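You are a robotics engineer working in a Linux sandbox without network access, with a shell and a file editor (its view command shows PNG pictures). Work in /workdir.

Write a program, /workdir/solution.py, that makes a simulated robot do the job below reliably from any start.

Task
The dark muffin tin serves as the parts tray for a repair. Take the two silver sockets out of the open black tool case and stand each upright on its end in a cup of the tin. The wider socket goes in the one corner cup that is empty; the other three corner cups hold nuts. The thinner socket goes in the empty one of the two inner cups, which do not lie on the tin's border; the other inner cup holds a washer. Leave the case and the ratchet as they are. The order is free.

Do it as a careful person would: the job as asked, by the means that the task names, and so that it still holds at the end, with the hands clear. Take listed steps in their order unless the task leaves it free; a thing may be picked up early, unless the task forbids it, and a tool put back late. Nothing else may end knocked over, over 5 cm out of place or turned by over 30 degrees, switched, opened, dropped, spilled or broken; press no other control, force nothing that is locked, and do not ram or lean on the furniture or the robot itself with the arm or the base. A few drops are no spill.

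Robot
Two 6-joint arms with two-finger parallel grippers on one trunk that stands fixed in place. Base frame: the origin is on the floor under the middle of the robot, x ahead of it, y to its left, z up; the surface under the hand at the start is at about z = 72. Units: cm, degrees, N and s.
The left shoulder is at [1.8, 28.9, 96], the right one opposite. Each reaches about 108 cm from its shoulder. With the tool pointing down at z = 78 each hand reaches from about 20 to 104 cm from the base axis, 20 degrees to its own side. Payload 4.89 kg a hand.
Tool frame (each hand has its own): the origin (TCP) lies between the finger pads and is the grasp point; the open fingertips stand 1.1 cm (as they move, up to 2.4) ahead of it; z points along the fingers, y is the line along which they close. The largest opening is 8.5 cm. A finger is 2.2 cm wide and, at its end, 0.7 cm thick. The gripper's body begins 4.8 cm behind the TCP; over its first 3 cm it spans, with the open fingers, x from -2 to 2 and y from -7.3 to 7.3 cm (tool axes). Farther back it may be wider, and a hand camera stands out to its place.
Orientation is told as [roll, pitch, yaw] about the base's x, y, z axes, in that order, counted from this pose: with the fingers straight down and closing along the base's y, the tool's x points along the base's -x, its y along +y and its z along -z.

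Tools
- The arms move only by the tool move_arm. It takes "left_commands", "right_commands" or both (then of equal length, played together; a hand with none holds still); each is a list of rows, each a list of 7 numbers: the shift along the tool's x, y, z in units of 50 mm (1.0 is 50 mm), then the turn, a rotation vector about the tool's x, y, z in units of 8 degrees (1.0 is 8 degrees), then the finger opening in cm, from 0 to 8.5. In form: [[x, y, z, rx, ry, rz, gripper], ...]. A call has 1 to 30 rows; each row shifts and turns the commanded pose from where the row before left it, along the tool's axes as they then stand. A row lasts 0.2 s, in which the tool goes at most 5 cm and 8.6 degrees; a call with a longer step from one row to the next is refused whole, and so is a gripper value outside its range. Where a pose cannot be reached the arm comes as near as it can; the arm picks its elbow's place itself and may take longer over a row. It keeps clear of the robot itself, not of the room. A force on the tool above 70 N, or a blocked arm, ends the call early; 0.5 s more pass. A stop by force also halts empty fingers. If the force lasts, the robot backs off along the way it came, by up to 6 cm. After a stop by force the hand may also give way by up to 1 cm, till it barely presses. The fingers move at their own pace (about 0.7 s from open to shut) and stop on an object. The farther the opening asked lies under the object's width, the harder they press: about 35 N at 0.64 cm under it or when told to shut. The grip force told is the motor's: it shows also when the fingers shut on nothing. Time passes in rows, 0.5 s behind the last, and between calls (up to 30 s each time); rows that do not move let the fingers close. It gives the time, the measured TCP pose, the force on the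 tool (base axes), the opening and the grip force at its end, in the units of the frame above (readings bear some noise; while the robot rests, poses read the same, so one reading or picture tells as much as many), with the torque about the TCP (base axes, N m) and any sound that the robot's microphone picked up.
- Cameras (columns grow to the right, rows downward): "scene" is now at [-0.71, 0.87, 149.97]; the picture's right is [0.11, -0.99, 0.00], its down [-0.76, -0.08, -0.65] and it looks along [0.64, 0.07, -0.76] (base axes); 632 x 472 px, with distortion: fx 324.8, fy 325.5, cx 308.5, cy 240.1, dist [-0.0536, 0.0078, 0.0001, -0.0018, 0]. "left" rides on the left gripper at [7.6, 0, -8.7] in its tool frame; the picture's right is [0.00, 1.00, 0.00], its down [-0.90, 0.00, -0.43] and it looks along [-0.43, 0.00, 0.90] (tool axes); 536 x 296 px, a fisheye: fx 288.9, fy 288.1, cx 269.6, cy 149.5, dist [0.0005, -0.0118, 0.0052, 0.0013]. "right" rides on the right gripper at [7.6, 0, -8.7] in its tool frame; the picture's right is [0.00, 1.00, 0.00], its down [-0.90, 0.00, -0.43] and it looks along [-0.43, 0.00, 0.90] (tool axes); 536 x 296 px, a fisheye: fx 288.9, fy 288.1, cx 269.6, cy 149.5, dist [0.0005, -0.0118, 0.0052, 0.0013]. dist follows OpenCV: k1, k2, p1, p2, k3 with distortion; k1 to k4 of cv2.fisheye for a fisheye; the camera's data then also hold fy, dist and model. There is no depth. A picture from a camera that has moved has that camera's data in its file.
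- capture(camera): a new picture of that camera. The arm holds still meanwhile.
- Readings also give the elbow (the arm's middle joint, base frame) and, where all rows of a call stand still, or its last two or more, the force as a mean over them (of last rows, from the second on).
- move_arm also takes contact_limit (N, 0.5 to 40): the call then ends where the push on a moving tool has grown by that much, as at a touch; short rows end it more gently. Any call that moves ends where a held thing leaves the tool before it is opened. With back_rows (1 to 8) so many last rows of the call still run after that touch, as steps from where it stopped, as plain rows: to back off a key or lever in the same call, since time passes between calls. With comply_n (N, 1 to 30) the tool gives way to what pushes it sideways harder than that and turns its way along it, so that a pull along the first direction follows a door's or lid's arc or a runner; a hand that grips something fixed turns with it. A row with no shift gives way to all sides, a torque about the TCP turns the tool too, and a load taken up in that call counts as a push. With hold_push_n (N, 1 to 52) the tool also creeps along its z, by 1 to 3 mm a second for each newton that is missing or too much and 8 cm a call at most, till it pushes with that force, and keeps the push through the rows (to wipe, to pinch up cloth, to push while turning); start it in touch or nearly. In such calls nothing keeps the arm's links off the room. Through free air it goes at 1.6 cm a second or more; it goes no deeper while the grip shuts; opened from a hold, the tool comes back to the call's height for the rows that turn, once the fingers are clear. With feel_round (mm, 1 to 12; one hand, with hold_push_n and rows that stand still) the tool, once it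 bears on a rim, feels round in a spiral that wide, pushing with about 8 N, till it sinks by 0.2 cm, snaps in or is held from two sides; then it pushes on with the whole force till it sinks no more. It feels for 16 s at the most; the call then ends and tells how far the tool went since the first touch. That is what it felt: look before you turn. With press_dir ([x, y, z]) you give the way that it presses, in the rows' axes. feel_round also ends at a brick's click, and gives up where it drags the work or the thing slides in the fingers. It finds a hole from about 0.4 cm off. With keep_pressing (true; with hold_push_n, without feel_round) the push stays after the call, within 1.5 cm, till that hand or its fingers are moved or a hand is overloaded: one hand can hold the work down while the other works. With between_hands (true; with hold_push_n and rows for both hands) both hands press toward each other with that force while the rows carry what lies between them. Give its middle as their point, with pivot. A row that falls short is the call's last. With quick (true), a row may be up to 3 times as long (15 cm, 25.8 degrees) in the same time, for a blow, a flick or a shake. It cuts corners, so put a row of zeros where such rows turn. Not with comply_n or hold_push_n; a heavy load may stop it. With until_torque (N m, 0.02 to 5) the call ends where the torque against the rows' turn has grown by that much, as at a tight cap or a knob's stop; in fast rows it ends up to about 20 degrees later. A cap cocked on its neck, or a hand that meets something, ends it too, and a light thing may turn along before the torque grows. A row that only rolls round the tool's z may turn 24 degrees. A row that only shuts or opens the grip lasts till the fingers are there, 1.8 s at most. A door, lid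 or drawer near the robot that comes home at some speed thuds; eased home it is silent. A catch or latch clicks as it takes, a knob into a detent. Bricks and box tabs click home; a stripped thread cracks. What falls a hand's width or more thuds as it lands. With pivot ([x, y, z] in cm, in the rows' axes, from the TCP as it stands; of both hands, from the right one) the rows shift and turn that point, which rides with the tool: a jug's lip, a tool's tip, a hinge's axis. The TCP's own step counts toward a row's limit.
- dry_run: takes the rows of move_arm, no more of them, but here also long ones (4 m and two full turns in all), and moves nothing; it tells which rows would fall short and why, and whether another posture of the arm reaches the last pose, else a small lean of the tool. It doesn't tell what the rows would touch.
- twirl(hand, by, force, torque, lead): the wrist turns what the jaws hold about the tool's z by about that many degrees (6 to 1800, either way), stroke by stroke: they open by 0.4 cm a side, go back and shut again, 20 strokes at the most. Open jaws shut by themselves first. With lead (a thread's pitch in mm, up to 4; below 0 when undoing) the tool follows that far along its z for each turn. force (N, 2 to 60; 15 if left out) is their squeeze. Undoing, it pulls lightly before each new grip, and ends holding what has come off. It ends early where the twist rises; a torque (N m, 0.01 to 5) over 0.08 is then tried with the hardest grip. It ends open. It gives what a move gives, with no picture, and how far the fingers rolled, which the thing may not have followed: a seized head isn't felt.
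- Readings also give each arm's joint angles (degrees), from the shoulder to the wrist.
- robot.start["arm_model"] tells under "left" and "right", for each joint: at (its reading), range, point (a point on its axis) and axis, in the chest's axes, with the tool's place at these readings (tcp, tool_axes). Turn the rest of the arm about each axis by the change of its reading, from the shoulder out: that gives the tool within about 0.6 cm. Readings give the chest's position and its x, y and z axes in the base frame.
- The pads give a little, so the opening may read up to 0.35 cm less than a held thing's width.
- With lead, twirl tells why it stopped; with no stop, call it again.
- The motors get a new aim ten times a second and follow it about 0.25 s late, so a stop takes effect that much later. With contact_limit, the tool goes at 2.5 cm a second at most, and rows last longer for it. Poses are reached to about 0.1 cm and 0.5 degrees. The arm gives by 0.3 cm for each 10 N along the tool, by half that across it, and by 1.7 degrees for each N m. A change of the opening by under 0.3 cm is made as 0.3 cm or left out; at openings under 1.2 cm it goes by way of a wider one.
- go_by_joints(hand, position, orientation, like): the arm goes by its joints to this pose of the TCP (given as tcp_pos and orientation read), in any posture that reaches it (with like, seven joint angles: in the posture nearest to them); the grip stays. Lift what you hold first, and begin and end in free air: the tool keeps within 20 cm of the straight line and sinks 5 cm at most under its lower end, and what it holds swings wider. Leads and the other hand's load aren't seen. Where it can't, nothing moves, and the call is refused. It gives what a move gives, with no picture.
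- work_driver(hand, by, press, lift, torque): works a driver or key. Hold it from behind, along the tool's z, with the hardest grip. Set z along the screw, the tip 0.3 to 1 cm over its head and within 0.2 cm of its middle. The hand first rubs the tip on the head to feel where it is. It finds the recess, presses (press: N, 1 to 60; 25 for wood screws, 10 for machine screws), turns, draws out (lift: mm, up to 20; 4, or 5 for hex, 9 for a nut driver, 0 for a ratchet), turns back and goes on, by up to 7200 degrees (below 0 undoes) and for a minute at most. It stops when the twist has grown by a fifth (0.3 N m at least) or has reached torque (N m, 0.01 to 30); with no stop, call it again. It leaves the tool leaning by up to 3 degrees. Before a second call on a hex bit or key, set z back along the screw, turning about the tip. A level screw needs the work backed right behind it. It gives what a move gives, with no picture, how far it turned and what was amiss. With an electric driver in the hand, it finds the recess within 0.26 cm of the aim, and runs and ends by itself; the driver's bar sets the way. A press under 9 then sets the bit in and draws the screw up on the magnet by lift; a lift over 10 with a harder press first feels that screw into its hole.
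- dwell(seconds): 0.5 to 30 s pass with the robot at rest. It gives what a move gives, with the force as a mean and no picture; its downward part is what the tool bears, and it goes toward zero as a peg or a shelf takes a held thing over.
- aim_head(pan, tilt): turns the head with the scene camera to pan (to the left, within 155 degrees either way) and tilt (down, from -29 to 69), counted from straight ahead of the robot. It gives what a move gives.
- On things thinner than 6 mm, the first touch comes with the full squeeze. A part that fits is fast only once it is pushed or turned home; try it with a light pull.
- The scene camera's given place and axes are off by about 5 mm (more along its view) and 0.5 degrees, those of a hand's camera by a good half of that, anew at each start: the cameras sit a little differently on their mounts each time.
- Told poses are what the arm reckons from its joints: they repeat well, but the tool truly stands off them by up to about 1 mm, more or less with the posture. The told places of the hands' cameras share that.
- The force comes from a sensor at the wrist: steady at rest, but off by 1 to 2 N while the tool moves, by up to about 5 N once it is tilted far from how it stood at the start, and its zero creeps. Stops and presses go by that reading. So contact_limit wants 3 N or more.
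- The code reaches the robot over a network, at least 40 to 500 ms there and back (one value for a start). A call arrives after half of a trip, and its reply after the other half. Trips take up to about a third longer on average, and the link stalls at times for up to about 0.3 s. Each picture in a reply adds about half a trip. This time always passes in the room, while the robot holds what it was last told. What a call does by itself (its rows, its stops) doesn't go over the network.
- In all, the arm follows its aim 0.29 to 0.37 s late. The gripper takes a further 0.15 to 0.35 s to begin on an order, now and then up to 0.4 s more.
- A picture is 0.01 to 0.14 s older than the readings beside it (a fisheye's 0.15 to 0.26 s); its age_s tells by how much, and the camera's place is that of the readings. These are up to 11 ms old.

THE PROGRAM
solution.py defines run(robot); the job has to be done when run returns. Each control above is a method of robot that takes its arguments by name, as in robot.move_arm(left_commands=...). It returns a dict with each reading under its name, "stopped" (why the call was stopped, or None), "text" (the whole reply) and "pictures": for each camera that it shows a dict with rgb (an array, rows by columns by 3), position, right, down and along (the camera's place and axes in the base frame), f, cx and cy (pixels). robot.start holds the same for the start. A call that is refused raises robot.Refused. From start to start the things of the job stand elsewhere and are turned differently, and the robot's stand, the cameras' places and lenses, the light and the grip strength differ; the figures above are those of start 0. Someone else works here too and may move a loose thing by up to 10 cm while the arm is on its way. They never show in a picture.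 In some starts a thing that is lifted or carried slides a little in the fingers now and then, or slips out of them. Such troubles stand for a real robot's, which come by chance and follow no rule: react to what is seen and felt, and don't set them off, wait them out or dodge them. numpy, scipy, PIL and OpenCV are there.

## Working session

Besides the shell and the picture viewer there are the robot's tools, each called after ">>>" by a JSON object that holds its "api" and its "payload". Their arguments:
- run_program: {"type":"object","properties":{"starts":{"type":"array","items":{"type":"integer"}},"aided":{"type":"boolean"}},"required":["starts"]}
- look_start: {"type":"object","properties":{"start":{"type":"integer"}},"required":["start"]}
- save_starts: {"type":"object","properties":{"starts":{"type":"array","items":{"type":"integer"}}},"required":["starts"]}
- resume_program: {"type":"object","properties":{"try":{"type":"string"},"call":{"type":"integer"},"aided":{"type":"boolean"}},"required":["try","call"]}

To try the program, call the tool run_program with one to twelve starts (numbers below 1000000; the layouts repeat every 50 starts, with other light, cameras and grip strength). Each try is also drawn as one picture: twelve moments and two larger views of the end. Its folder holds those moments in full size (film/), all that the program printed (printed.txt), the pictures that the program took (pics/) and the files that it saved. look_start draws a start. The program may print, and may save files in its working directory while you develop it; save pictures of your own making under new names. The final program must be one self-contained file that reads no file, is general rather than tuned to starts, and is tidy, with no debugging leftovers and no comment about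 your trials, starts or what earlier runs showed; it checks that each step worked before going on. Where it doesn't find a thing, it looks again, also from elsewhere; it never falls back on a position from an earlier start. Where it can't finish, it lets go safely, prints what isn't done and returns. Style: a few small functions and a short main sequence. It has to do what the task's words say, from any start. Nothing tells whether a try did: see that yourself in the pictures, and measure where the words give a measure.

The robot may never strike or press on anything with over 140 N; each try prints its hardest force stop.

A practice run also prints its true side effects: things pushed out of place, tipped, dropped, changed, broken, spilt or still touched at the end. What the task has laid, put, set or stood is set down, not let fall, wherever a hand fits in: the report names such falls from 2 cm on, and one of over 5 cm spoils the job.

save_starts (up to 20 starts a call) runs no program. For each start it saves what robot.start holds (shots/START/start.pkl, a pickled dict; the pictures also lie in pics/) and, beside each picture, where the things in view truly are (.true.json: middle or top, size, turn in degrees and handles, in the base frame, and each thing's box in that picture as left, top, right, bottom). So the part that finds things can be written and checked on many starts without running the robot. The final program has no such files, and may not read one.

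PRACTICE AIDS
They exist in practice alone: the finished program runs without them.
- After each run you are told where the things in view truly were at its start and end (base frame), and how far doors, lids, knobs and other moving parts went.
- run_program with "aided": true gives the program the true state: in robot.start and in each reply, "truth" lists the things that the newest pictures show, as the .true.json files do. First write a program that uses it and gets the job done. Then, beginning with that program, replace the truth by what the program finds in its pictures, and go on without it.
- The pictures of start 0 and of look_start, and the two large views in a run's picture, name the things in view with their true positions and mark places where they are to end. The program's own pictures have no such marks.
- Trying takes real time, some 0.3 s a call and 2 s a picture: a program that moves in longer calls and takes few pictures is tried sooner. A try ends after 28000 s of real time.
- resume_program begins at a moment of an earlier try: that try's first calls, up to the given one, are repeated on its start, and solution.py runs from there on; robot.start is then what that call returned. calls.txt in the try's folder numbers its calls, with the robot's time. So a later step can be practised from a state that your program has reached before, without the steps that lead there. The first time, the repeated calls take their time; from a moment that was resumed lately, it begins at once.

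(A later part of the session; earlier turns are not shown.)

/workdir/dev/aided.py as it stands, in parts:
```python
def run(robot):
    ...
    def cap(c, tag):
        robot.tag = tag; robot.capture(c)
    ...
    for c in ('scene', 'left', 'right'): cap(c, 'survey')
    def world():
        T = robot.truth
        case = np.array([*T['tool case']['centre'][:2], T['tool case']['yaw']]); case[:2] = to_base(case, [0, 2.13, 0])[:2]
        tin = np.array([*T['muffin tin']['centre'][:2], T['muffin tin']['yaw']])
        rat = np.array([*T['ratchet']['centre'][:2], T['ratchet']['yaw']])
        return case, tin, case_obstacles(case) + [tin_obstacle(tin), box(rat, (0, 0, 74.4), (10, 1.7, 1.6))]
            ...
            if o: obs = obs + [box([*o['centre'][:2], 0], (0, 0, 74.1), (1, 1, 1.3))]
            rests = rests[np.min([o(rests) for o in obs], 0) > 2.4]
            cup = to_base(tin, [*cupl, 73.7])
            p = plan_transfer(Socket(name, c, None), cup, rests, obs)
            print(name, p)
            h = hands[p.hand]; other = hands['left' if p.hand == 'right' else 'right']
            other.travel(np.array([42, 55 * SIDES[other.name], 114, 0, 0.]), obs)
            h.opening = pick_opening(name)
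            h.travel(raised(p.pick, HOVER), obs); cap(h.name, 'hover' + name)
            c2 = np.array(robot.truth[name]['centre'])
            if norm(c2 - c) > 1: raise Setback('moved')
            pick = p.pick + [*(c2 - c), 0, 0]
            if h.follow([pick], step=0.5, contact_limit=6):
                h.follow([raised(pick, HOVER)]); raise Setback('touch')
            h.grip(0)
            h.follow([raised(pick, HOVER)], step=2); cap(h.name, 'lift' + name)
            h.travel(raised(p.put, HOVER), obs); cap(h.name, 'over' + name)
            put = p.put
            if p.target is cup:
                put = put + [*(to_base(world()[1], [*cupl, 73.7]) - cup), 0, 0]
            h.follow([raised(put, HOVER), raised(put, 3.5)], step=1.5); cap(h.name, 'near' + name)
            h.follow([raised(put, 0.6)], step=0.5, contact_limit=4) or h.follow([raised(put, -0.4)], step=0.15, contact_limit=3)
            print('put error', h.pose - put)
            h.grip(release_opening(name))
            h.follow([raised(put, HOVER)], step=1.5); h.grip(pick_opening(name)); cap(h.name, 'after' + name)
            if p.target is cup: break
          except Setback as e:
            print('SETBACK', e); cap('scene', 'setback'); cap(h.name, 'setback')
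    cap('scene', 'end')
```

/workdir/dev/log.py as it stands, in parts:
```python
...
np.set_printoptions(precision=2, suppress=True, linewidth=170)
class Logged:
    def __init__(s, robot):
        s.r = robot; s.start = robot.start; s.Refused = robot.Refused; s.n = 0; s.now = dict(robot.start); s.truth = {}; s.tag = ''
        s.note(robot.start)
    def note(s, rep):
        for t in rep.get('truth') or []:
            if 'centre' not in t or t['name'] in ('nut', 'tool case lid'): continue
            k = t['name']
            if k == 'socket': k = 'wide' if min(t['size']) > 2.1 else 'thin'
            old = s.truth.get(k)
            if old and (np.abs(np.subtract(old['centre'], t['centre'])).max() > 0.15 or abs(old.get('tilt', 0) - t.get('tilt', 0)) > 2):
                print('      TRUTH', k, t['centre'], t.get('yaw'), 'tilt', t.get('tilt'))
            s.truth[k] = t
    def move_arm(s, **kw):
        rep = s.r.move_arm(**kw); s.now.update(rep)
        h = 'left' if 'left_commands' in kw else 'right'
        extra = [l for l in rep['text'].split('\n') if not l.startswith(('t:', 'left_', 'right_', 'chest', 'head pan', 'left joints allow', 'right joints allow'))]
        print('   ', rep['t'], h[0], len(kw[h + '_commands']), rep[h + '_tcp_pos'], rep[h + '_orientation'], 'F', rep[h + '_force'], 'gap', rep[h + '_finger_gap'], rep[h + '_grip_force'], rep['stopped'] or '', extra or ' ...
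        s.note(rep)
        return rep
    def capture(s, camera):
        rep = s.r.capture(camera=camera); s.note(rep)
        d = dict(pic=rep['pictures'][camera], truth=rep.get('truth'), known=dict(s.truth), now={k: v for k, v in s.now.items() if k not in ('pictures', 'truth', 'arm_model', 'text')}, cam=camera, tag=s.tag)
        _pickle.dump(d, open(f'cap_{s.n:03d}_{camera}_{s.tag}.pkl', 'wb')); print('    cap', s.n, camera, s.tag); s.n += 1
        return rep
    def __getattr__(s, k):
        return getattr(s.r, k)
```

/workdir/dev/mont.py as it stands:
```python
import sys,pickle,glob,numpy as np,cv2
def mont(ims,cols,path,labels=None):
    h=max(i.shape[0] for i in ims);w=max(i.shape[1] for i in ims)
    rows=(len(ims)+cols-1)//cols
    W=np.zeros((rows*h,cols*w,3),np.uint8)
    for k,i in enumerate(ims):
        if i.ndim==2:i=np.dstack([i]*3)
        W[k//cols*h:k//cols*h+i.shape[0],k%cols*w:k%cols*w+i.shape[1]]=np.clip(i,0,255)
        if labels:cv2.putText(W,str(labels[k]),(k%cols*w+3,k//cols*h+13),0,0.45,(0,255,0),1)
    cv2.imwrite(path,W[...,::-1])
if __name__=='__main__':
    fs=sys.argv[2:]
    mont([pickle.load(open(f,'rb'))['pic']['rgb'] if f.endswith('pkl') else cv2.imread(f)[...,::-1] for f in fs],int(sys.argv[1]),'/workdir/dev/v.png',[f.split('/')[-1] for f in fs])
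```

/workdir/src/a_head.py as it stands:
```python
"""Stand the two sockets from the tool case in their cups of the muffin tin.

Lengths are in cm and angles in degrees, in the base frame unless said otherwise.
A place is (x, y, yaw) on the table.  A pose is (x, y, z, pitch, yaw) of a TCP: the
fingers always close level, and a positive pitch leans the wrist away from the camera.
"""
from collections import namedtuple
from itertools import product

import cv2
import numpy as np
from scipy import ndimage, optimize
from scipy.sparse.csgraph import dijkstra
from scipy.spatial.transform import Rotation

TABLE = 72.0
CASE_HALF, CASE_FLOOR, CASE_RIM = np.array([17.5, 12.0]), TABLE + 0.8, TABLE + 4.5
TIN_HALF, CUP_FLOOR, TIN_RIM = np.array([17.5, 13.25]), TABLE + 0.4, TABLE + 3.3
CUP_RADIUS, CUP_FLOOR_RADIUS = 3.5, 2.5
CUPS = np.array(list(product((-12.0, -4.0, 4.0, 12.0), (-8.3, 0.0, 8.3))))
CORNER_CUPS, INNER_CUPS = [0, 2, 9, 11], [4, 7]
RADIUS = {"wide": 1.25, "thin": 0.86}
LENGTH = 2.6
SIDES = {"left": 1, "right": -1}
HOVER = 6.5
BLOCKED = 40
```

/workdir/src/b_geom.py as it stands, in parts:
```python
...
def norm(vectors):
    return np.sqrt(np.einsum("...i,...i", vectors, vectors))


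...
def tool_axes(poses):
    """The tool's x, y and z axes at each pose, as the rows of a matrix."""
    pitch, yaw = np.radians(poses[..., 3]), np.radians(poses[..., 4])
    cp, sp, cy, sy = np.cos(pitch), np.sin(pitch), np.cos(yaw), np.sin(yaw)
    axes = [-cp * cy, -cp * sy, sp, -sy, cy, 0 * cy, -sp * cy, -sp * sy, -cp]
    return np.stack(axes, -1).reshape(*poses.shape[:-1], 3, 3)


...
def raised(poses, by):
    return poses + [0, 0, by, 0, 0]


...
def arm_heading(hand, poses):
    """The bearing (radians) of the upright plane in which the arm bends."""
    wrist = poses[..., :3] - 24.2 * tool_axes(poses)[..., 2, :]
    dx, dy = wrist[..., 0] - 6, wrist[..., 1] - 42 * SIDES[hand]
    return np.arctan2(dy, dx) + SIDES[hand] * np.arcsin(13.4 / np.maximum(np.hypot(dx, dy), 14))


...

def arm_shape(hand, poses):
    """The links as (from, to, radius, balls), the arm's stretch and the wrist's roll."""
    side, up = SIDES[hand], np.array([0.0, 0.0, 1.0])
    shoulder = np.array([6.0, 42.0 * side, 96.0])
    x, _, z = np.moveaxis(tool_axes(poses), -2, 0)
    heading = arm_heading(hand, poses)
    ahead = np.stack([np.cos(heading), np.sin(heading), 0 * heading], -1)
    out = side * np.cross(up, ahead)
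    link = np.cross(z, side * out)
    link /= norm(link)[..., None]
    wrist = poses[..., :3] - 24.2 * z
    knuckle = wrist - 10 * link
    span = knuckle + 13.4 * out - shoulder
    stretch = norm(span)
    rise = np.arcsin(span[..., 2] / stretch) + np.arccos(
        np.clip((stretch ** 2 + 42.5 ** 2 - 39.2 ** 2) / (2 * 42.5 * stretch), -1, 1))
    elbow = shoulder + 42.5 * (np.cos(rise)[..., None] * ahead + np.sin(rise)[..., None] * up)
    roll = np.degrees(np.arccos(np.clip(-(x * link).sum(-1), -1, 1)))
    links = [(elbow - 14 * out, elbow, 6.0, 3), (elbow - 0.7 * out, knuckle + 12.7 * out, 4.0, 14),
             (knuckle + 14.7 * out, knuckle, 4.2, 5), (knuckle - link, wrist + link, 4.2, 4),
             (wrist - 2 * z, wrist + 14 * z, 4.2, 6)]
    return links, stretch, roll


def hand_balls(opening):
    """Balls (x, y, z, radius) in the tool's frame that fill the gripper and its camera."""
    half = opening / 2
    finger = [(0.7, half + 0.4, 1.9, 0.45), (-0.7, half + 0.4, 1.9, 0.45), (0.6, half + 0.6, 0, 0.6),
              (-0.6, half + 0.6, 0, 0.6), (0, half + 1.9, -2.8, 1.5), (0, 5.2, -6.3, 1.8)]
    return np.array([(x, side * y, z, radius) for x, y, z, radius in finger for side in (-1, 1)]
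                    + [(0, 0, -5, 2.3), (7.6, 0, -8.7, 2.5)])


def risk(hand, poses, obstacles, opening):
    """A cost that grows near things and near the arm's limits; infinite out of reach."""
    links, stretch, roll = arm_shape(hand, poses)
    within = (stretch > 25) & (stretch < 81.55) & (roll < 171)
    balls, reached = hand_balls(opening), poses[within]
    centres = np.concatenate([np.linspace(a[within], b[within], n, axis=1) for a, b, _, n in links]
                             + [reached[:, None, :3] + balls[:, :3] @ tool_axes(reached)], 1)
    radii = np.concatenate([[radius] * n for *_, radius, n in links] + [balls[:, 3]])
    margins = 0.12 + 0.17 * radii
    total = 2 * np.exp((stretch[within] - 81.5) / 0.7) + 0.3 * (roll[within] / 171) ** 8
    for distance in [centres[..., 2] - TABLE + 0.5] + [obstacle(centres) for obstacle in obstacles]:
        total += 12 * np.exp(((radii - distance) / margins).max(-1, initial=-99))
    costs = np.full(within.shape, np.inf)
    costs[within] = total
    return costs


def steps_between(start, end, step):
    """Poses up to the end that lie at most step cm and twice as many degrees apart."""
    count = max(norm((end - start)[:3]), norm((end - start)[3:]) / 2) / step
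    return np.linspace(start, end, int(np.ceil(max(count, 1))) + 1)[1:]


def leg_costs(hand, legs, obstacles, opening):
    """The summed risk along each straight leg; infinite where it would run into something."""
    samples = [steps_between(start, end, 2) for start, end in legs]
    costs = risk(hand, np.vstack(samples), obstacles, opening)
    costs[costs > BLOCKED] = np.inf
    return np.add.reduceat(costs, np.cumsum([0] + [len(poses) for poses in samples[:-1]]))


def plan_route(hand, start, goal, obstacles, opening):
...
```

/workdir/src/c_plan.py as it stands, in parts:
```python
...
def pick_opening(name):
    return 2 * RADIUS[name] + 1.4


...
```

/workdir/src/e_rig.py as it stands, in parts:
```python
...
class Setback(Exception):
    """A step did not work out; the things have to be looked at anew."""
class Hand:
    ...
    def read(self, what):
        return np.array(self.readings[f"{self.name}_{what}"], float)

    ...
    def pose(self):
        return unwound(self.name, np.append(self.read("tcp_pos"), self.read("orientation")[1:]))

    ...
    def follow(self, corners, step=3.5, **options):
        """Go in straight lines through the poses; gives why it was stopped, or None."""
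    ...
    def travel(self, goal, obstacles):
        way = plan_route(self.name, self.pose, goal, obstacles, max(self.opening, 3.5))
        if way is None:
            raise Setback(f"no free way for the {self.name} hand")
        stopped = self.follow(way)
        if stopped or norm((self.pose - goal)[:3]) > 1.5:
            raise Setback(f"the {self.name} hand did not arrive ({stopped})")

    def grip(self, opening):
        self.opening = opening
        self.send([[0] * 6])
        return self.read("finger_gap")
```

>>> {"api": "run_program", "payload": {"starts": [2,15,32], "aided": true}}

```text
start 2: the program ran to its end; ended at 94 s after 58 calls; force stops 0; side effects: none; picture: runs/004_start2/film.png
truly, at the start (base frame, cm): socket middle [95.6, 16.2, 74.1], turned 3.0 degrees; muffin tin top [66.7, -17.0, 72.4], turned -90.0 degrees; socket middle [76.6, 15.3, 74.1], turned 3.0 degrees; muffin tin top [75.0, -25.0, 72.4], turned -90.0 degrees; tool case middle [82.9, 7.5, 74.2], turned 3.0 degrees; ratchet middle [83.0, 5.6, 74.4], turned 3.0 degrees; nut middle [66.7, -41.0, 72.8], turned -90.0 degrees; muffin tin middle [75.0, -29.0, 73.6], turned -90.0 degrees; washer middle [75.0, -33.0, 72.5], turned -90.0 degrees; tool case lid middle [82.1, 24.9, 88.3], turned to 100.0 degrees (shut 0.0, open 100.0); nut middle [83.3, -41.0, 72.8], turned -90.0 degrees; nut middle [83.3, -17.0, 72.8], turned -90.0 degrees; poker set box middle [105.0, -30.5, 81.6], turned -88.0 degrees; photo frames box middle [105.0, -30.5, 77.1], turned -92.0 degrees
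truly, at the end (base frame, cm): socket middle [66.7, -17.0, 73.7], turned 36.0 degrees; muffin tin top [66.6, -17.0, 72.4], turned -90.0 degrees; socket middle [75.0, -25.0, 73.7], turned 2.0 degrees; muffin tin top [75.0, -25.0, 72.4], turned -90.0 degrees; tool case middle [82.9, 7.5, 74.2], turned 3.0 degrees; ratchet middle [83.0, 5.6, 74.4], turned 3.0 degrees; muffin tin middle [75.0, -29.0, 73.6], turned -90.0 degrees; washer middle [75.0, -33.0, 72.5], turned -90.0 degrees; nut middle [83.3, -17.0, 72.8], turned -90.0 degrees; nut middle [83.3, -41.0, 72.8], turned -90.0 degrees; nut middle [66.7, -41.0, 72.8], turned -90.0 degrees; poker set box middle [105.0, -30.5, 81.6], turned -88.0 degrees; photo frames box middle [105.0, -30.5, 77.1], turned -92.0 degrees; shelf kit box middle [105.0, -30.5, 73.7], turned -89.0 degrees
truly, parts that move: tool case lid turns from 0 (shut) to 100 (open) degrees: 100 at the start, 100 to 100 on the way, 100 at the end; test page button slides from 0 (shut) to 2 (open) mm: -0 at the start, -0 to -0 on the way, -0 at the end; paper tray slides from 0 (shut) to 225 (open) mm: 0 at the start, 0 to 0 on the way, 0 at the end
on the row's line, as far along as the tool got"]
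      TRUTH wide [66.7, -17.0, 73.7] 36.0 tilt 0
put error [ 0.   -0.    0.02  0.   -0.3 ]
    60.3 r 1 [66.51, -17.34, 75.79] [0.3, 15.0, -120.3] F [-1.2, -0.3, 1.2] gap 2.96 0.0  
    62.4 r 7 [66.54, -17.35, 82.28] [-0.1, 14.8, -120.0] F [-0.8, 0.2, -0.9] gap 2.99 0.0  
    63.7 r 1 [66.54, -17.34, 82.28] [-0.1, 14.8, -120.0] F [-0.5, 0.2, -0.8] gap 3.93 0.1  
    cap 12 right afterwide
thin Transfer(cost=np.float64(0.6810937757876498), hand='right', pick=array([76.56, 15.18, 76.19, -5.  , 70.  ]), put=array([ 74.96, -25.12,  75.79,  -5.  ,  70.  ]), spot=array([0.05, 0.  , 2.1 ]), target=array([ 75. , -25. ,  73.7]))
    65.3 l 3 [42.02, 55.0, 114.0] [0.2, 0.2, 0.0] F [-0.1, -0.3, -0.1] gap 8.52 0.0  
    72.0 r 30 [76.45, 15.22, 82.66] [-0.3, -5.2, 70.2] F [-0.5, -0.1, -0.2] gap 3.13 0.1  
    cap 13 right hoverthin
    75.8 r 15 [76.54, 15.19, 76.13] [0.2, -5.1, 70.1] F [-0.3, 0.4, 0.2] gap 3.13 0.1  
    77.3 r 1 [76.54, 15.19, 76.14] [0.2, -5.1, 70.1] F [-0.3, 0.4, 0.5] gap 1.6 41.9  
    79.2 r 6 [76.6, 15.17, 82.65] [0.1, -4.6, 69.6] F [-0.7, 0.9, 0.0] gap 1.6 41.8  
      TRUTH thin [76.7, 15.3, 80.6] 2.0 tilt 1
    cap 14 right liftthin
    82.9 r 14 [75.07, -25.11, 82.26] [-0.1, -5.1, 70.2] F [-0.4, 0.3, -0.6] gap 1.6 41.6  
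      TRUTH thin [75.1, -25.0, 80.2] 3.0 tilt 0
    cap 15 right overthin
    84.7 r 5 [74.96, -25.12, 79.31] [-0.1, -5.1, 70.2] F [-0.5, -0.1, 0.5] gap 1.6 41.6  
      TRUTH thin [75.0, -25.0, 77.2] 3.0 tilt 0
    cap 16 right nearthin
    87.2 r 8 [74.97, -25.11, 76.43] [0.0, -5.1, 69.7] F [-0.1, -0.3, 0.5] gap 1.6 41.2  
      TRUTH thin [75.1, -25.0, 74.4] 2.0 tilt 0
    89.2 r 9 [74.93, -25.13, 75.76] [0.0, -5.1, 69.9] F [0.0, -0.1, 1.5] gap 1.6 41.4 stopped in row 7 (right hand): the force on the tool changed by as much as was asked; the commanded pose now lies on the row's line, as far along as the tool got ["stopped in row 7 (right hand): the force on the tool changed by as much as was asked; the commanded pose now lies on the row's line, as far along as the tool got"]
      TRUTH thin [75.0, -25.0, 73.7] 2.0 tilt 0
put error [-0.03 -0.01 -0.03 -0.1  -0.1 ]
    90.5 r 1 [74.93, -25.13, 75.76] [0.0, -5.1, 69.9] F [-0.2, -0.1, 1.5] gap 2.28 0.2  
    92.6 r 7 [74.98, -25.11, 82.31] [0.2, -4.5, 70.4] F [-0.7, 0.4, 0.3] gap 2.28 0.0  
    93.9 r 1 [74.98, -25.12, 82.31] [0.2, -4.5, 70.4] F [-0.8, 0.1, 0.4] gap 3.16 0.0  
    cap 17 right afterthin
    cap 18 scene end

start 15: the program ran to its end; ended at 86 s after 43 calls; force stops 0; side effects: none; picture: runs/004_start15/film.png
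truly, at the start (base frame, cm): muffin tin top [71.7, -17.0, 72.4], turned -90.0 degrees; muffin tin top [80.0, -25.0, 72.4], turned -90.0 degrees; tool case middle [88.7, 13.5, 74.2], turned 94.0 degrees; tool case lid middle [71.3, 12.2, 88.3], turned to 100.0 degrees (shut 0.0, open 100.0); nut middle [71.7, -41.0, 72.8], turned -90.0 degrees; muffin tin middle [80.0, -29.0, 73.6], turned -90.0 degrees; washer middle [80.0, -33.0, 72.5], turned -90.0 degrees
truly, at the end (base frame, cm): socket middle [79.1, 18.4, 74.1], turned 100.0 degrees; muffin tin top [71.6, -17.0, 72.4], turned -90.0 degrees; socket middle [80.0, -24.9, 73.7], turned 99.0 degrees; muffin tin top [80.0, -25.0, 72.4], turned -90.0 degrees; tool case middle [88.7, 13.5, 74.2], turned 94.0 degrees; ratchet middle [90.6, 13.7, 74.4], turned 94.0 degrees; muffin tin middle [80.0, -29.0, 73.6], turned -90.0 degrees; washer middle [80.0, -33.0, 72.5], turned -90.0 degrees; nut middle [88.3, -17.0, 72.8], turned -90.0 degrees; nut middle [88.3, -41.0, 72.8], turned -90.0 degrees; nut middle [71.6, -41.0, 72.8], turned -90.0 degrees; poker set box middle [110.0, -30.5, 81.6], turned -88.0 degrees; photo frames box middle [110.0, -30.5, 77.1], turned -92.0 degrees; shelf kit box middle [110.0, -30.5, 73.7], turned -89.0 degrees; tool case lid middle [71.3, 12.2, 88.3], turned to 100.0 degrees (shut 0.0, open 100.0)
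truly, parts that move: tool case lid turns from 0 (shut) to 100 (open) degrees: 100 at the start, 100 to 100 on the way, 100 at the end; test page button slides from 0 (shut) to 2 (open) mm: -0 at the start, -0 to -0 on the way, -0 at the end; paper tray slides from 0 (shut) to 225 (open) mm: 0 at the start, 0 to 0 on the way, 0 at the end
ut error [-0.06 -0.03 -0.33 -0.1   0.1 ]
    42.2 l 1 [71.04, -17.03, 75.37] [-0.1, 25.0, -179.9] F [0.1, 0.8, 2.7] gap 3.0 0.1  
    44.4 l 7 [71.07, -17.02, 82.1] [-0.1, 24.9, -179.9] F [-0.7, 0.0, 0.0] gap 3.0 0.0  
    46.0 l 1 [71.07, -17.02, 82.1] [-0.1, 24.9, -179.9] F [-0.8, 0.2, -0.4] gap 3.88 0.0  
    cap 7 left afterwide
thin Transfer(cost=np.float64(6.039865542178043), hand='right', pick=array([ 81.53,   6.39,  76.  ,  30.  , -55.  ]), put=array([ 80.43, -25.61,  75.6 ,  30.  , -55.  ]), spot=array([-0.3 ,  0.  ,  2.02]), target=array([ 80. , -25. ,  73.7]))
    54.8 l 30 [42.79, 52.5, 113.07] [-0.2, 0.6, -7.0] F [-0.1, 0.6, -0.1] gap 3.88 0.0  
    56.2 l 3 [42.11, 55.12, 113.86] [-0.1, -0.3, -0.2] F [-0.2, 0.5, 0.1] gap 3.88 0.1  
    63.2 r 26 [81.58, 6.27, 82.39] [-0.1, 30.0, -55.2] F [0.7, -0.5, 1.5] gap 3.16 0.1  
    cap 8 right hoverthin
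    67.2 r 15 [81.57, 6.34, 75.92] [-0.1, 30.0, -55.2] F [0.8, 0.5, 1.1] gap 3.16 0.0  
    68.6 r 1 [81.58, 6.34, 75.93] [-0.1, 30.0, -55.2] F [0.9, 0.5, 1.3] gap 1.64 22.4  
    70.6 r 6 [81.49, 6.45, 82.56] [-0.1, 30.0, -54.7] F [0.9, -1.0, 0.3] gap 1.64 22.7  
      TRUTH thin [81.0, 7.1, 80.7] 95.0 tilt 0
    cap 9 right liftthin
    74.0 r 12 [80.27, -25.64, 81.99] [0.1, 30.1, -55.2] F [0.0, -0.1, 1.0] gap 1.64 23.1  
      TRUTH thin [79.8, -24.9, 80.2] 98.0 tilt 0
    cap 10 right overthin
    75.9 r 5 [80.46, -25.62, 79.11] [0.1, 30.1, -55.2] F [1.0, -0.7, 0.9] gap 1.64 22.9  
      TRUTH thin [80.0, -24.9, 77.3] 98.0 tilt 0
    cap 11 right nearthin
    78.5 r 8 [80.47, -25.61, 76.26] [-0.1, 29.9, -54.9] F [1.2, -0.4, 0.8] gap 1.64 23.0  
      TRUTH thin [80.0, -24.9, 74.4] 98.0 tilt 0
    80.8 r 10 [80.47, -25.6, 75.55] [-0.1, 29.9, -54.9] F [1.4, 0.3, 1.3] gap 1.64 23.0 stopped in row 8 (right hand): the force on the tool changed by as much as was asked; the commanded pose now lies on the row's line, as far along as the tool got ["stopped in row 8 (right hand): the force on the tool changed by as much as was asked; the commanded pose now lies on the row's line, as far along as the tool got"]
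      TRUTH thin [80.0, -24.9, 73.7] 98.0 tilt 0
put error [ 0.04  0.01 -0.05 -0.1   0.1 ]
    82.2 r 1 [80.47, -25.59, 75.55] [-0.1, 29.9, -54.9] F [1.2, -0.1, 0.9] gap 2.2 0.0  
    84.3 r 7 [80.41, -25.6, 82.08] [-0.1, 29.9, -54.9] F [1.0, -0.5, 0.8] gap 2.2 0.1  
    85.7 r 1 [80.41, -25.6, 82.08] [-0.1, 29.9, -54.9] F [0.9, -0.7, 0.9] gap 3.12 0.1  
    cap 12 right afterthin
    cap 13 scene end

start 32: the program ran to its end; ended at 149 s after 75 calls; force stops 0; side effects: none; picture: runs/004_start32/film.png
truly, at the start (base frame, cm): socket middle [62.1, 5.2, 74.1], turned -179.0 degrees; muffin tin top [71.7, -17.0, 72.4], turned -90.0 degrees; socket middle [81.1, 5.5, 74.1], turned -179.0 degrees; muffin tin top [80.0, -25.0, 72.4], turned -90.0 degrees; tool case middle [75.1, 13.5, 74.2], turned -179.0 degrees; ratchet middle [75.1, 15.4, 74.4], turned -179.0 degrees; nut middle [71.7, -41.0, 72.8], turned -90.0 degrees; washer middle [80.0, -33.0, 72.5], turned -90.0 degrees; muffin tin middle [80.0, -29.0, 73.6], turned -90.0 degrees; nut middle [88.3, -41.0, 72.8], turned -90.0 degrees; tool case lid middle [75.3, -3.9, 88.3], turned to 100.0 degrees (shut 0.0, open 100.0); nut middle [88.3, -17.0, 72.8], turned -90.0 degrees; poker set box middle [110.0, -30.5, 81.6], turned -88.0 degrees
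truly, at the end (base frame, cm): socket middle [71.7, -17.0, 73.7], turned 42.0 degrees; muffin tin top [71.7, -17.0, 72.4], turned -90.0 degrees; socket middle [80.1, -25.0, 73.7], turned 101.0 degrees; muffin tin top [80.0, -25.0, 72.4], turned -90.0 degrees; tool case middle [75.1, 13.5, 74.2], turned -179.0 degrees; ratchet middle [75.1, 15.4, 74.4], turned -179.0 degrees; muffin tin middle [80.0, -29.0, 73.6], turned -90.0 degrees; washer middle [80.0, -33.0, 72.5], turned -90.0 degrees; nut middle [88.4, -17.0, 72.8], turned -90.0 degrees; nut middle [71.6, -41.0, 72.8], turned -90.0 degrees; nut middle [88.3, -41.0, 72.8], turned -90.0 degrees; tool case lid middle [75.3, -3.9, 88.3], turned to 100.0 degrees (shut 0.0, open 100.0); poker set box middle [110.0, -30.5, 81.6], turned -88.0 degrees; photo frames box middle [110.0, -30.5, 77.1], turned -92.0 degrees; shelf kit box middle [110.0, -30.5, 73.7], turned -89.0 degrees
truly, parts that move: tool case lid turns from 0 (shut) to 100 (open) degrees: 100 at the start, 100 to 100 on the way, 100 at the end
 tool got"]
      TRUTH thin [61.4, 19.2, 74.1] 100.0 tilt 0
put error [-0.04  0.07  0.04  0.2  -0.2 ]
    106.9 l 1 [61.85, 18.89, 76.15] [-0.2, 19.9, -39.9] F [0.3, 1.1, 0.8] gap 2.29 0.1  
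    109.0 l 7 [61.91, 18.77, 82.58] [0.1, 20.1, -40.2] F [0.4, 1.5, 0.1] gap 2.29 0.1  
    110.4 l 1 [61.91, 18.77, 82.57] [0.1, 20.1, -40.2] F [0.4, 1.6, -0.2] gap 3.15 0.0  
    cap 17 left afterthin
thin Transfer(cost=np.float64(1.3506211170216016), hand='right', pick=array([ 61.22,  19.38,  76.18,  10.  , 135.  ]), put=array([ 79.82, -24.82,  75.78,  10.  , 135.  ]), spot=array([-0.1 ,  0.  ,  2.09]), target=array([ 80. , -25. ,  73.7]))
    114.9 l 17 [41.93, 54.88, 114.06] [-0.1, -0.2, 0.0] F [-0.1, 0.0, -0.2] gap 3.15 0.0  
    122.4 r 27 [61.2, 19.42, 82.7] [0.2, 10.1, 135.1] F [-0.3, -0.8, 0.5] gap 3.07 0.1  
    cap 18 right hoverthin
    126.6 r 16 [61.21, 19.4, 76.11] [-0.3, 10.1, 135.0] F [-0.3, -1.2, 0.0] gap 3.07 0.1  
    128.3 r 1 [61.21, 19.4, 76.11] [-0.3, 10.1, 135.0] F [0.0, -0.8, 0.0] gap 1.66 32.9  
    130.3 r 6 [61.26, 19.42, 82.71] [0.1, 9.7, 135.0] F [-0.3, -0.3, -0.7] gap 1.66 33.0  
      TRUTH thin [61.4, 19.2, 80.7] 101.0 tilt 0
    cap 19 right liftthin
    137.1 r 24 [79.76, -24.84, 82.35] [0.1, 10.0, 134.7] F [-0.4, -0.4, -0.4] gap 1.66 32.7  
      TRUTH thin [80.0, -25.0, 80.3] 101.0 tilt 0
    cap 20 right overthin
    139.1 r 5 [79.85, -24.83, 79.27] [-0.2, 10.3, 135.2] F [-0.5, -0.2, -0.5] gap 1.66 33.1  
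      TRUTH thin [80.0, -25.0, 77.3] 102.0 tilt 0
    cap 21 right nearthin
    141.6 r 8 [79.77, -24.73, 76.38] [0.1, 9.9, 135.2] F [-0.4, 0.1, 0.0] gap 1.66 32.6  
      TRUTH thin [80.0, -24.9, 74.4] 102.0 tilt 0
    143.9 r 9 [79.88, -24.82, 75.73] [0.1, 9.9, 134.7] F [-0.5, 0.1, 0.4] gap 1.66 32.9 stopped in row 8 (right hand): the force on the tool changed by as much as was asked; the commanded pose now lies on the row's line, as far along as the tool got ["stopped in row 8 (right hand): the force on the tool changed by as much as was asked; the commanded pose now lies on the row's line, as far along as the tool got"]
      TRUTH thin [80.1, -25.0, 73.7] 101.0 tilt 0
put error [ 0.06 -0.   -0.05 -0.1  -0.3 ]
    145.0 r 1 [79.88, -24.82, 75.73] [0.1, 9.9, 134.7] F [-0.4, -0.2, 0.0] gap 2.26 0.0  
    147.2 r 7 [79.83, -24.84, 82.23] [0.1, 9.9, 134.7] F [-0.3, -0.3, -0.1] gap 2.26 0.1  
    148.5 r 1 [79.83, -24.84, 82.23] [0.1, 9.9, 135.2] F [-0.9, -0.4, 0.3] gap 3.11 0.1  
    cap 22 right afterthin
    cap 23 scene end
```

```bash
cd /workdir; head -32 runs/004_start15/printed.txt | cut -c1-420; python3 dev/mont.py 3 runs/004_start15/cap_00{1,2,3,4,5,8}* runs/004_start15/cap_01{0,1,2}* runs/004_start2/cap_00{3,4}* runs/004_start2/cap_012*
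```

```text
    3.7 l 9 [71.99, 17.03, 116.02] [0.0, 8.2, -0.1] F [-0.4, 1.4, 0.2] gap 8.53 0.0  
    6.7 r 11 [67.99, -24.97, 115.98] [0.0, 7.9, 0.0] F [0.2, -0.5, 0.0] gap 8.53 0.0  
    cap 0 scene survey
    cap 1 left survey
    cap 2 right survey
wide Transfer(cost=np.float64(5.494285730263854), hand='left', pick=array([ 80.15,  25.68,  76.06,  25.  , -30.  ]), put=array([  71.07,  -17.  ,   75.66,   25.  , -180.  ]), spot=array([-0.25,  0.  ,  2.04]), target=array([ 71.7, -17. ,  73.7]))
    11.4 r 14 [41.99, -54.99, 114.07] [0.1, 0.0, 0.1] F [1.1, 0.3, 0.0] gap 8.53 0.0  
    15.7 l 13 [80.22, 25.71, 82.53] [0.2, 24.7, -29.6] F [-0.4, 0.3, 0.4] gap 3.92 0.1  
    cap 3 left hoverwide
    19.7 l 15 [80.25, 25.7, 76.13] [0.0, 25.0, -30.1] F [0.1, 0.9, 0.4] gap 3.92 0.2  
      TRUTH wide [79.1, 18.4, 74.1] 100.0 tilt 0
    21.3 l 1 [80.25, 25.7, 76.13] [0.0, 25.0, -30.1] F [-0.2, 1.2, 0.3] gap 0.0 16.6  
    23.3 l 6 [80.06, 25.71, 82.58] [0.0, 25.0, -30.1] F [0.1, 0.4, -0.4] gap 0.0 17.3  
    cap 4 left liftwide
    31.4 l 30 [74.43, -16.57, 91.21] [-0.1, 28.5, -168.1] F [0.4, 0.1, 0.2] gap 0.0 17.0  
    33.4 l 6 [71.17, -17.0, 82.19] [-0.1, 24.9, -179.9] F [0.1, -0.1, 0.5] gap 0.0 16.9  
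    cap 5 left overwide
    35.4 l 5 [71.03, -17.01, 79.19] [-0.1, 24.9, -179.9] F [0.3, -0.1, 0.6] gap 0.0 17.3  
    cap 6 left nearwide
    38.0 l 8 [71.07, -17.0, 76.19] [0.4, 24.9, 179.8] F [0.0, 0.3, 0.3] gap 0.0 17.1  
    40.7 l 9 [71.01, -17.03, 75.33] [-0.1, 24.9, -179.9] F [-0.4, 0.6, 0.5] gap 0.0 16.6  
put error [-0.06 -0.03 -0.33 -0.1   0.1 ]
    42.2 l 1 [71.04, -17.03, 75.37] [-0.1, 25.0, -179.9] F [0.1, 0.8, 2.7] gap 3.0 0.1  
    44.4 l 7 [71.07, -17.02, 82.1] [-0.1, 24.9, -179.9] F [-0.7, 0.0, 0.0] gap 3.0 0.0  
    46.0 l 1 [71.07, -17.02, 82.1] [-0.1, 24.9, -179.9] F [-0.8, 0.2, -0.4] gap 3.88 0.0  
    cap 7 left afterwide
thin Transfer(cost=np.float64(6.039865542178043), hand='right', pick=array([ 81.53,   6.39,  76.  ,  30.  , -55.  ]), put=array([ 80.43, -25.61,  75.6 ,  30.  , -55.  ]), spot=array([-0.3 ,  0.  ,  2.02]), target=array([ 80. , -25. ,  73.7]))
    54.8 l 30 [42.79, 52.5, 113.07] [-0.2, 0.6, -7.0] F [-0.1, 0.6, -0.1] gap 3.88 0.0  
    56.2 l 3 [42.11, 55.12, 113.86] [-0.1, -0.3, -0.2] F [-0.2, 0.5, 0.1] gap 3.88 0.1  
    63.2 r 26 [81.58, 6.27, 82.39] [-0.1, 30.0, -55.2] F [0.7, -0.5, 1.5] gap 3.16 0.1  
    cap 8 right hoverthin
    67.2 r 15 [81.57, 6.34, 75.92] [-0.1, 30.0, -55.2] F [0.8, 0.5, 1.1] gap 3.16 0.0  
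```

View /workdir/dev/v.png

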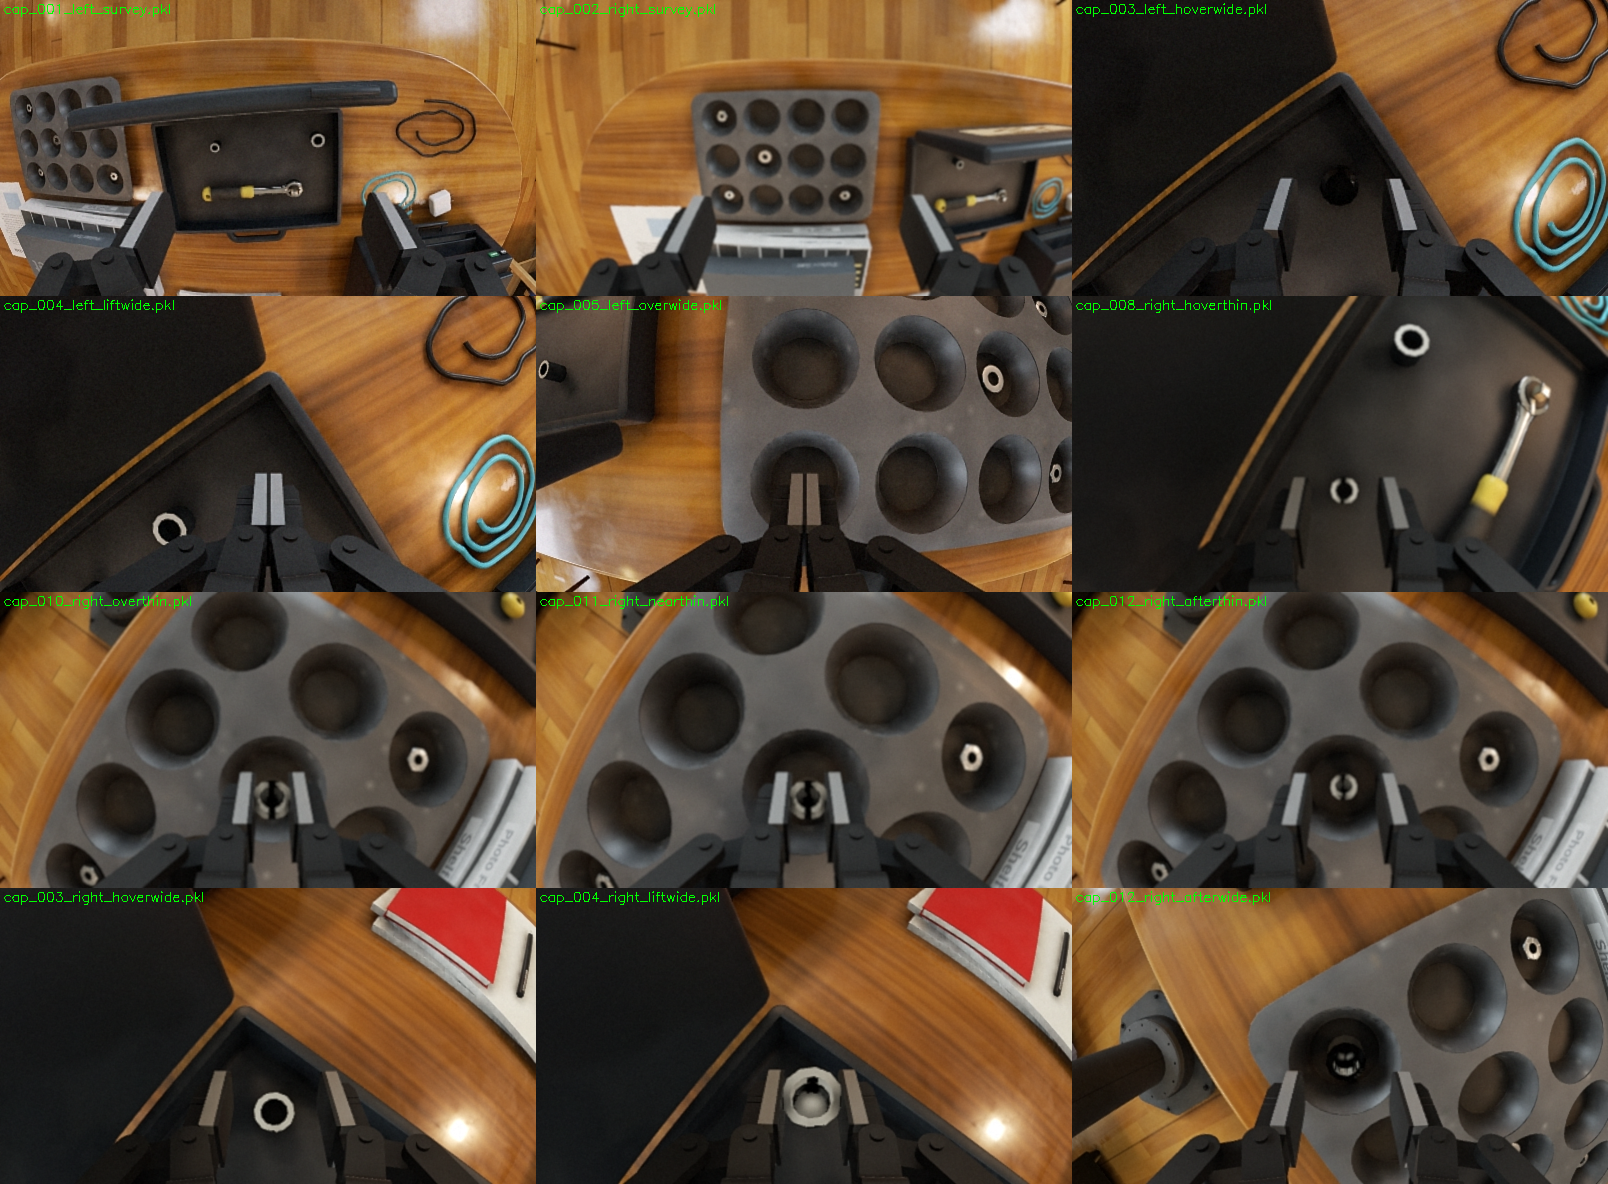

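```bash
cd /workdir && python3 - <<'E'
s=open('src/b_geom.py').read()
a=s.index('def arm_shape');b=s.index('def steps_between')
s=s[:a]+'''def hand_balls(opening):
    """Balls (x, y, z, radius) in the tool's frame that fill the gripper and its camera."""
    half = opening / 2
    finger = [(0.7, half + 0.4, 1.9, 0.45), (-0.7, half + 0.4, 1.9, 0.45), (0.6, half + 0.6, 0, 0.6),
              (-0.6, half + 0.6, 0, 0.6), (0, half + 1.9, -2.8, 1.5), (0, 5.2, -6.3, 1.8)]
    return np.array([(x, side * y, z, radius) for x, y, z, radius in finger for side in (-1, 1)]
                    + [(0, 0, -5, 2.3), (*CAMERA, 2.5)])


def arm_shape(hand, poses, opening):
    """Centres and radii of balls that fill the arm, its stretch and the wrist's roll."""
    side, up = SIDES[hand], np.array([0.0, 0.0, 1.0])
    shoulder = np.array([6.0, 42.0 * side, 96.0])
    axes, heading = tool_axes(poses), arm_heading(hand, poses)
    ahead = np.stack([np.cos(heading), np.sin(heading), 0 * heading], -1)
    out, along = side * np.cross(up, ahead), axes[:, 2]
    link = np.cross(along, side * out)
    link /= norm(link)[:, None]
    wrist = poses[:, :3] - 24.2 * along
    knuckle = wrist - 10 * link
    span = knuckle + 13.4 * out - shoulder
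    stretch = norm(span)
    rise = np.arcsin(span[:, 2] / stretch) + np.arccos(
        np.clip((stretch ** 2 + 42.5 ** 2 - 39.2 ** 2) / (2 * 42.5 * stretch), -1, 1))
    elbow = shoulder + 42.5 * (np.cos(rise)[:, None] * ahead + np.sin(rise)[:, None] * up)
    links = [(elbow - 14 * out, elbow, 6.0, 3), (elbow - 0.7 * out, knuckle + 12.7 * out, 4.0, 14),
             (knuckle + 14.7 * out, knuckle, 4.2, 5), (knuckle - link, wrist + link, 4.2, 4),
             (wrist - 2 * along, wrist + 14 * along, 4.2, 6)]
    balls = hand_balls(opening)
    centres = np.concatenate([np.linspace(a, b, count, axis=1) for a, b, _, count in links]
                             + [poses[:, None, :3] + balls[:, :3] @ axes], 1)
    radii = np.concatenate([[radius] * count for *_, radius, count in links] + [balls[:, 3]])
    return centres, radii, stretch, np.degrees(np.arccos(np.clip(-(axes[:, 0] * link).sum(-1), -1, 1)))


def risk(hand, poses, obstacles, opening):
    """A cost that grows near things and near the arm's limits; infinite out of reach."""
    centres, radii, stretch, roll = arm_shape(hand, poses.reshape(-1, 5), opening)
    within = (stretch > 25) & (stretch < 81.55) & (roll < 171)
    centres, margins = centres[within], 0.12 + 0.17 * radii
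    costs = np.full(within.shape, np.inf)
    costs[within] = 2 * np.exp((stretch[within] - 81.5) / 0.7) + 0.3 * (roll[within] / 171) ** 8
    for distance in [centres[..., 2] - TABLE + 0.5] + [obstacle(centres) for obstacle in obstacles]:
        costs[within] += 12 * np.exp(((radii - distance) / margins).max(-1))
    return costs.reshape(poses.shape[:-1])


'''+s[b:]
s+='''

def plan_look(hand, point, poses, obstacles, opening):
    """Of the poses, the best from which to see a socket's top at a point, and its cost.

    The polished top is only bright where it mirrors neither the lid nor the arm.
    """
    axes = tool_axes(poses)
    sight = poses[:, :3] + CAMERA @ axes - point
    off_axis = np.degrees(np.arccos(np.clip(-(sight * (CAMERA_ALONG @ axes)).sum(-1) / norm(sight), -1, 1)))
    slant = np.degrees(np.arccos(sight[:, 2] / norm(sight)))
    rays = point + np.concatenate([np.linspace(0.2, 0.75, 8)[:, None] * sight[:, None],
                                   np.linspace(0.2, 2.2, 20)[:, None] * sight[:, None] * [-1, -1, 1]], 1)
    centres, radii = arm_shape(hand, poses, opening)[:2]
    gaps = [(norm(rays[:, :, None] - centres[:, None]) - radii).min(-1)] + [o(rays) for o in obstacles]
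    costs = (risk(hand, poses, obstacles, opening) + 4 * np.clip(2 - np.min(gaps, (0, 2)), 0, 2)
             + (off_axis / 22) ** 8 + (slant / 28) ** 4 + norm(sight) / 20)
    return poses[costs.argmin()], costs.min()
'''
open('src/b_geom.py','w').write(s)
open('src/a_head.py','a').write('CAMERA, CAMERA_ALONG = np.array([7.6, 0, -8.7]), np.array([-0.43, 0, 0.903])\n')
s=open('dev/log.py').read()
s=s.replace("class Logged:","""import builtins as _b
def print(*a):
    with open('log.txt', 'a') as f: _b.print(*a, file=f)
class Logged:""").replace("rep['stopped'] or '', extra or ''","[e[:150] for e in extra] or ''")
open('dev/log.py','w').write(s)
s=open('dev/aided.py').read()
s=s.replace("""            h.travel(raised(p.pick, HOVER), obs); cap(h.name, 'hover' + name)
""","""            look(h, c, p.pick, obs, 'look' + name)
            h.travel(raised(p.pick, HOVER), obs)
""").replace("h.grip(0)\n","if h.grip(0) < 1:\n                h.follow([raised(pick, HOVER)]); raise Setback('missed')\n").replace("; cap(h.name, 'lift' + name)","").replace("; cap(h.name, 'near' + name)","").replace("h.grip(pick_opening(name)); cap(h.name, 'after' + name)","look(h, p.target, put, obs, 'after' + name)")
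s=s.replace("            put = p.put\n","            put = p.put\n            if h.read('finger_gap') < 1: raise Setback('lost')\n")
s=s.replace("    def world():","""    def look(h, c, pose, obs, tag):
        near = pose + np.array([[*o, 0, 0] for o in product(range(-10, 11, 2), range(-10, 11, 2), (7, 10, 14))])
        q, cost = plan_look(h.name, c + [0, 0, 1.3], near, obs, h.opening); print('look', q - pose, cost)
        h.travel(q, obs); cap(h.name, tag)
    def world():""")
s=s.replace("cap('scene', 'setback'); cap(h.name, 'setback')","""cap(h.name, 'setback'); resurvey(obs)""")
s=s.replace("    def world():","""    def resurvey(obs):
        for n in sorted(hands, key=lambda n: -hands[n].pose[0]):
            hands[n].opening = 8.5; hands[n].travel(np.array(SURV[n], float), obs)
        for c in ('scene', 'left', 'right'): cap(c, 'survey')
    def world():""").replace("cap('scene', 'end')","resurvey(obs)")
s=s.replace("hands[n].opening = 8.5; hands[n].travel(np.array(SURV[n], float), obs)","hands[n].travel(np.array(SURV[n], float), obs); hands[n].grip(8.5)")
open('dev/aided.py','w').write(s)
E
cat src/a_head.py src/b_geom.py src/c_plan.py src/e_rig.py dev/log.py dev/aided.py > solution.py; df -h /workdir | tail -1
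```

```text
/dev/vda        252G  1.6G   80G   2% /
```

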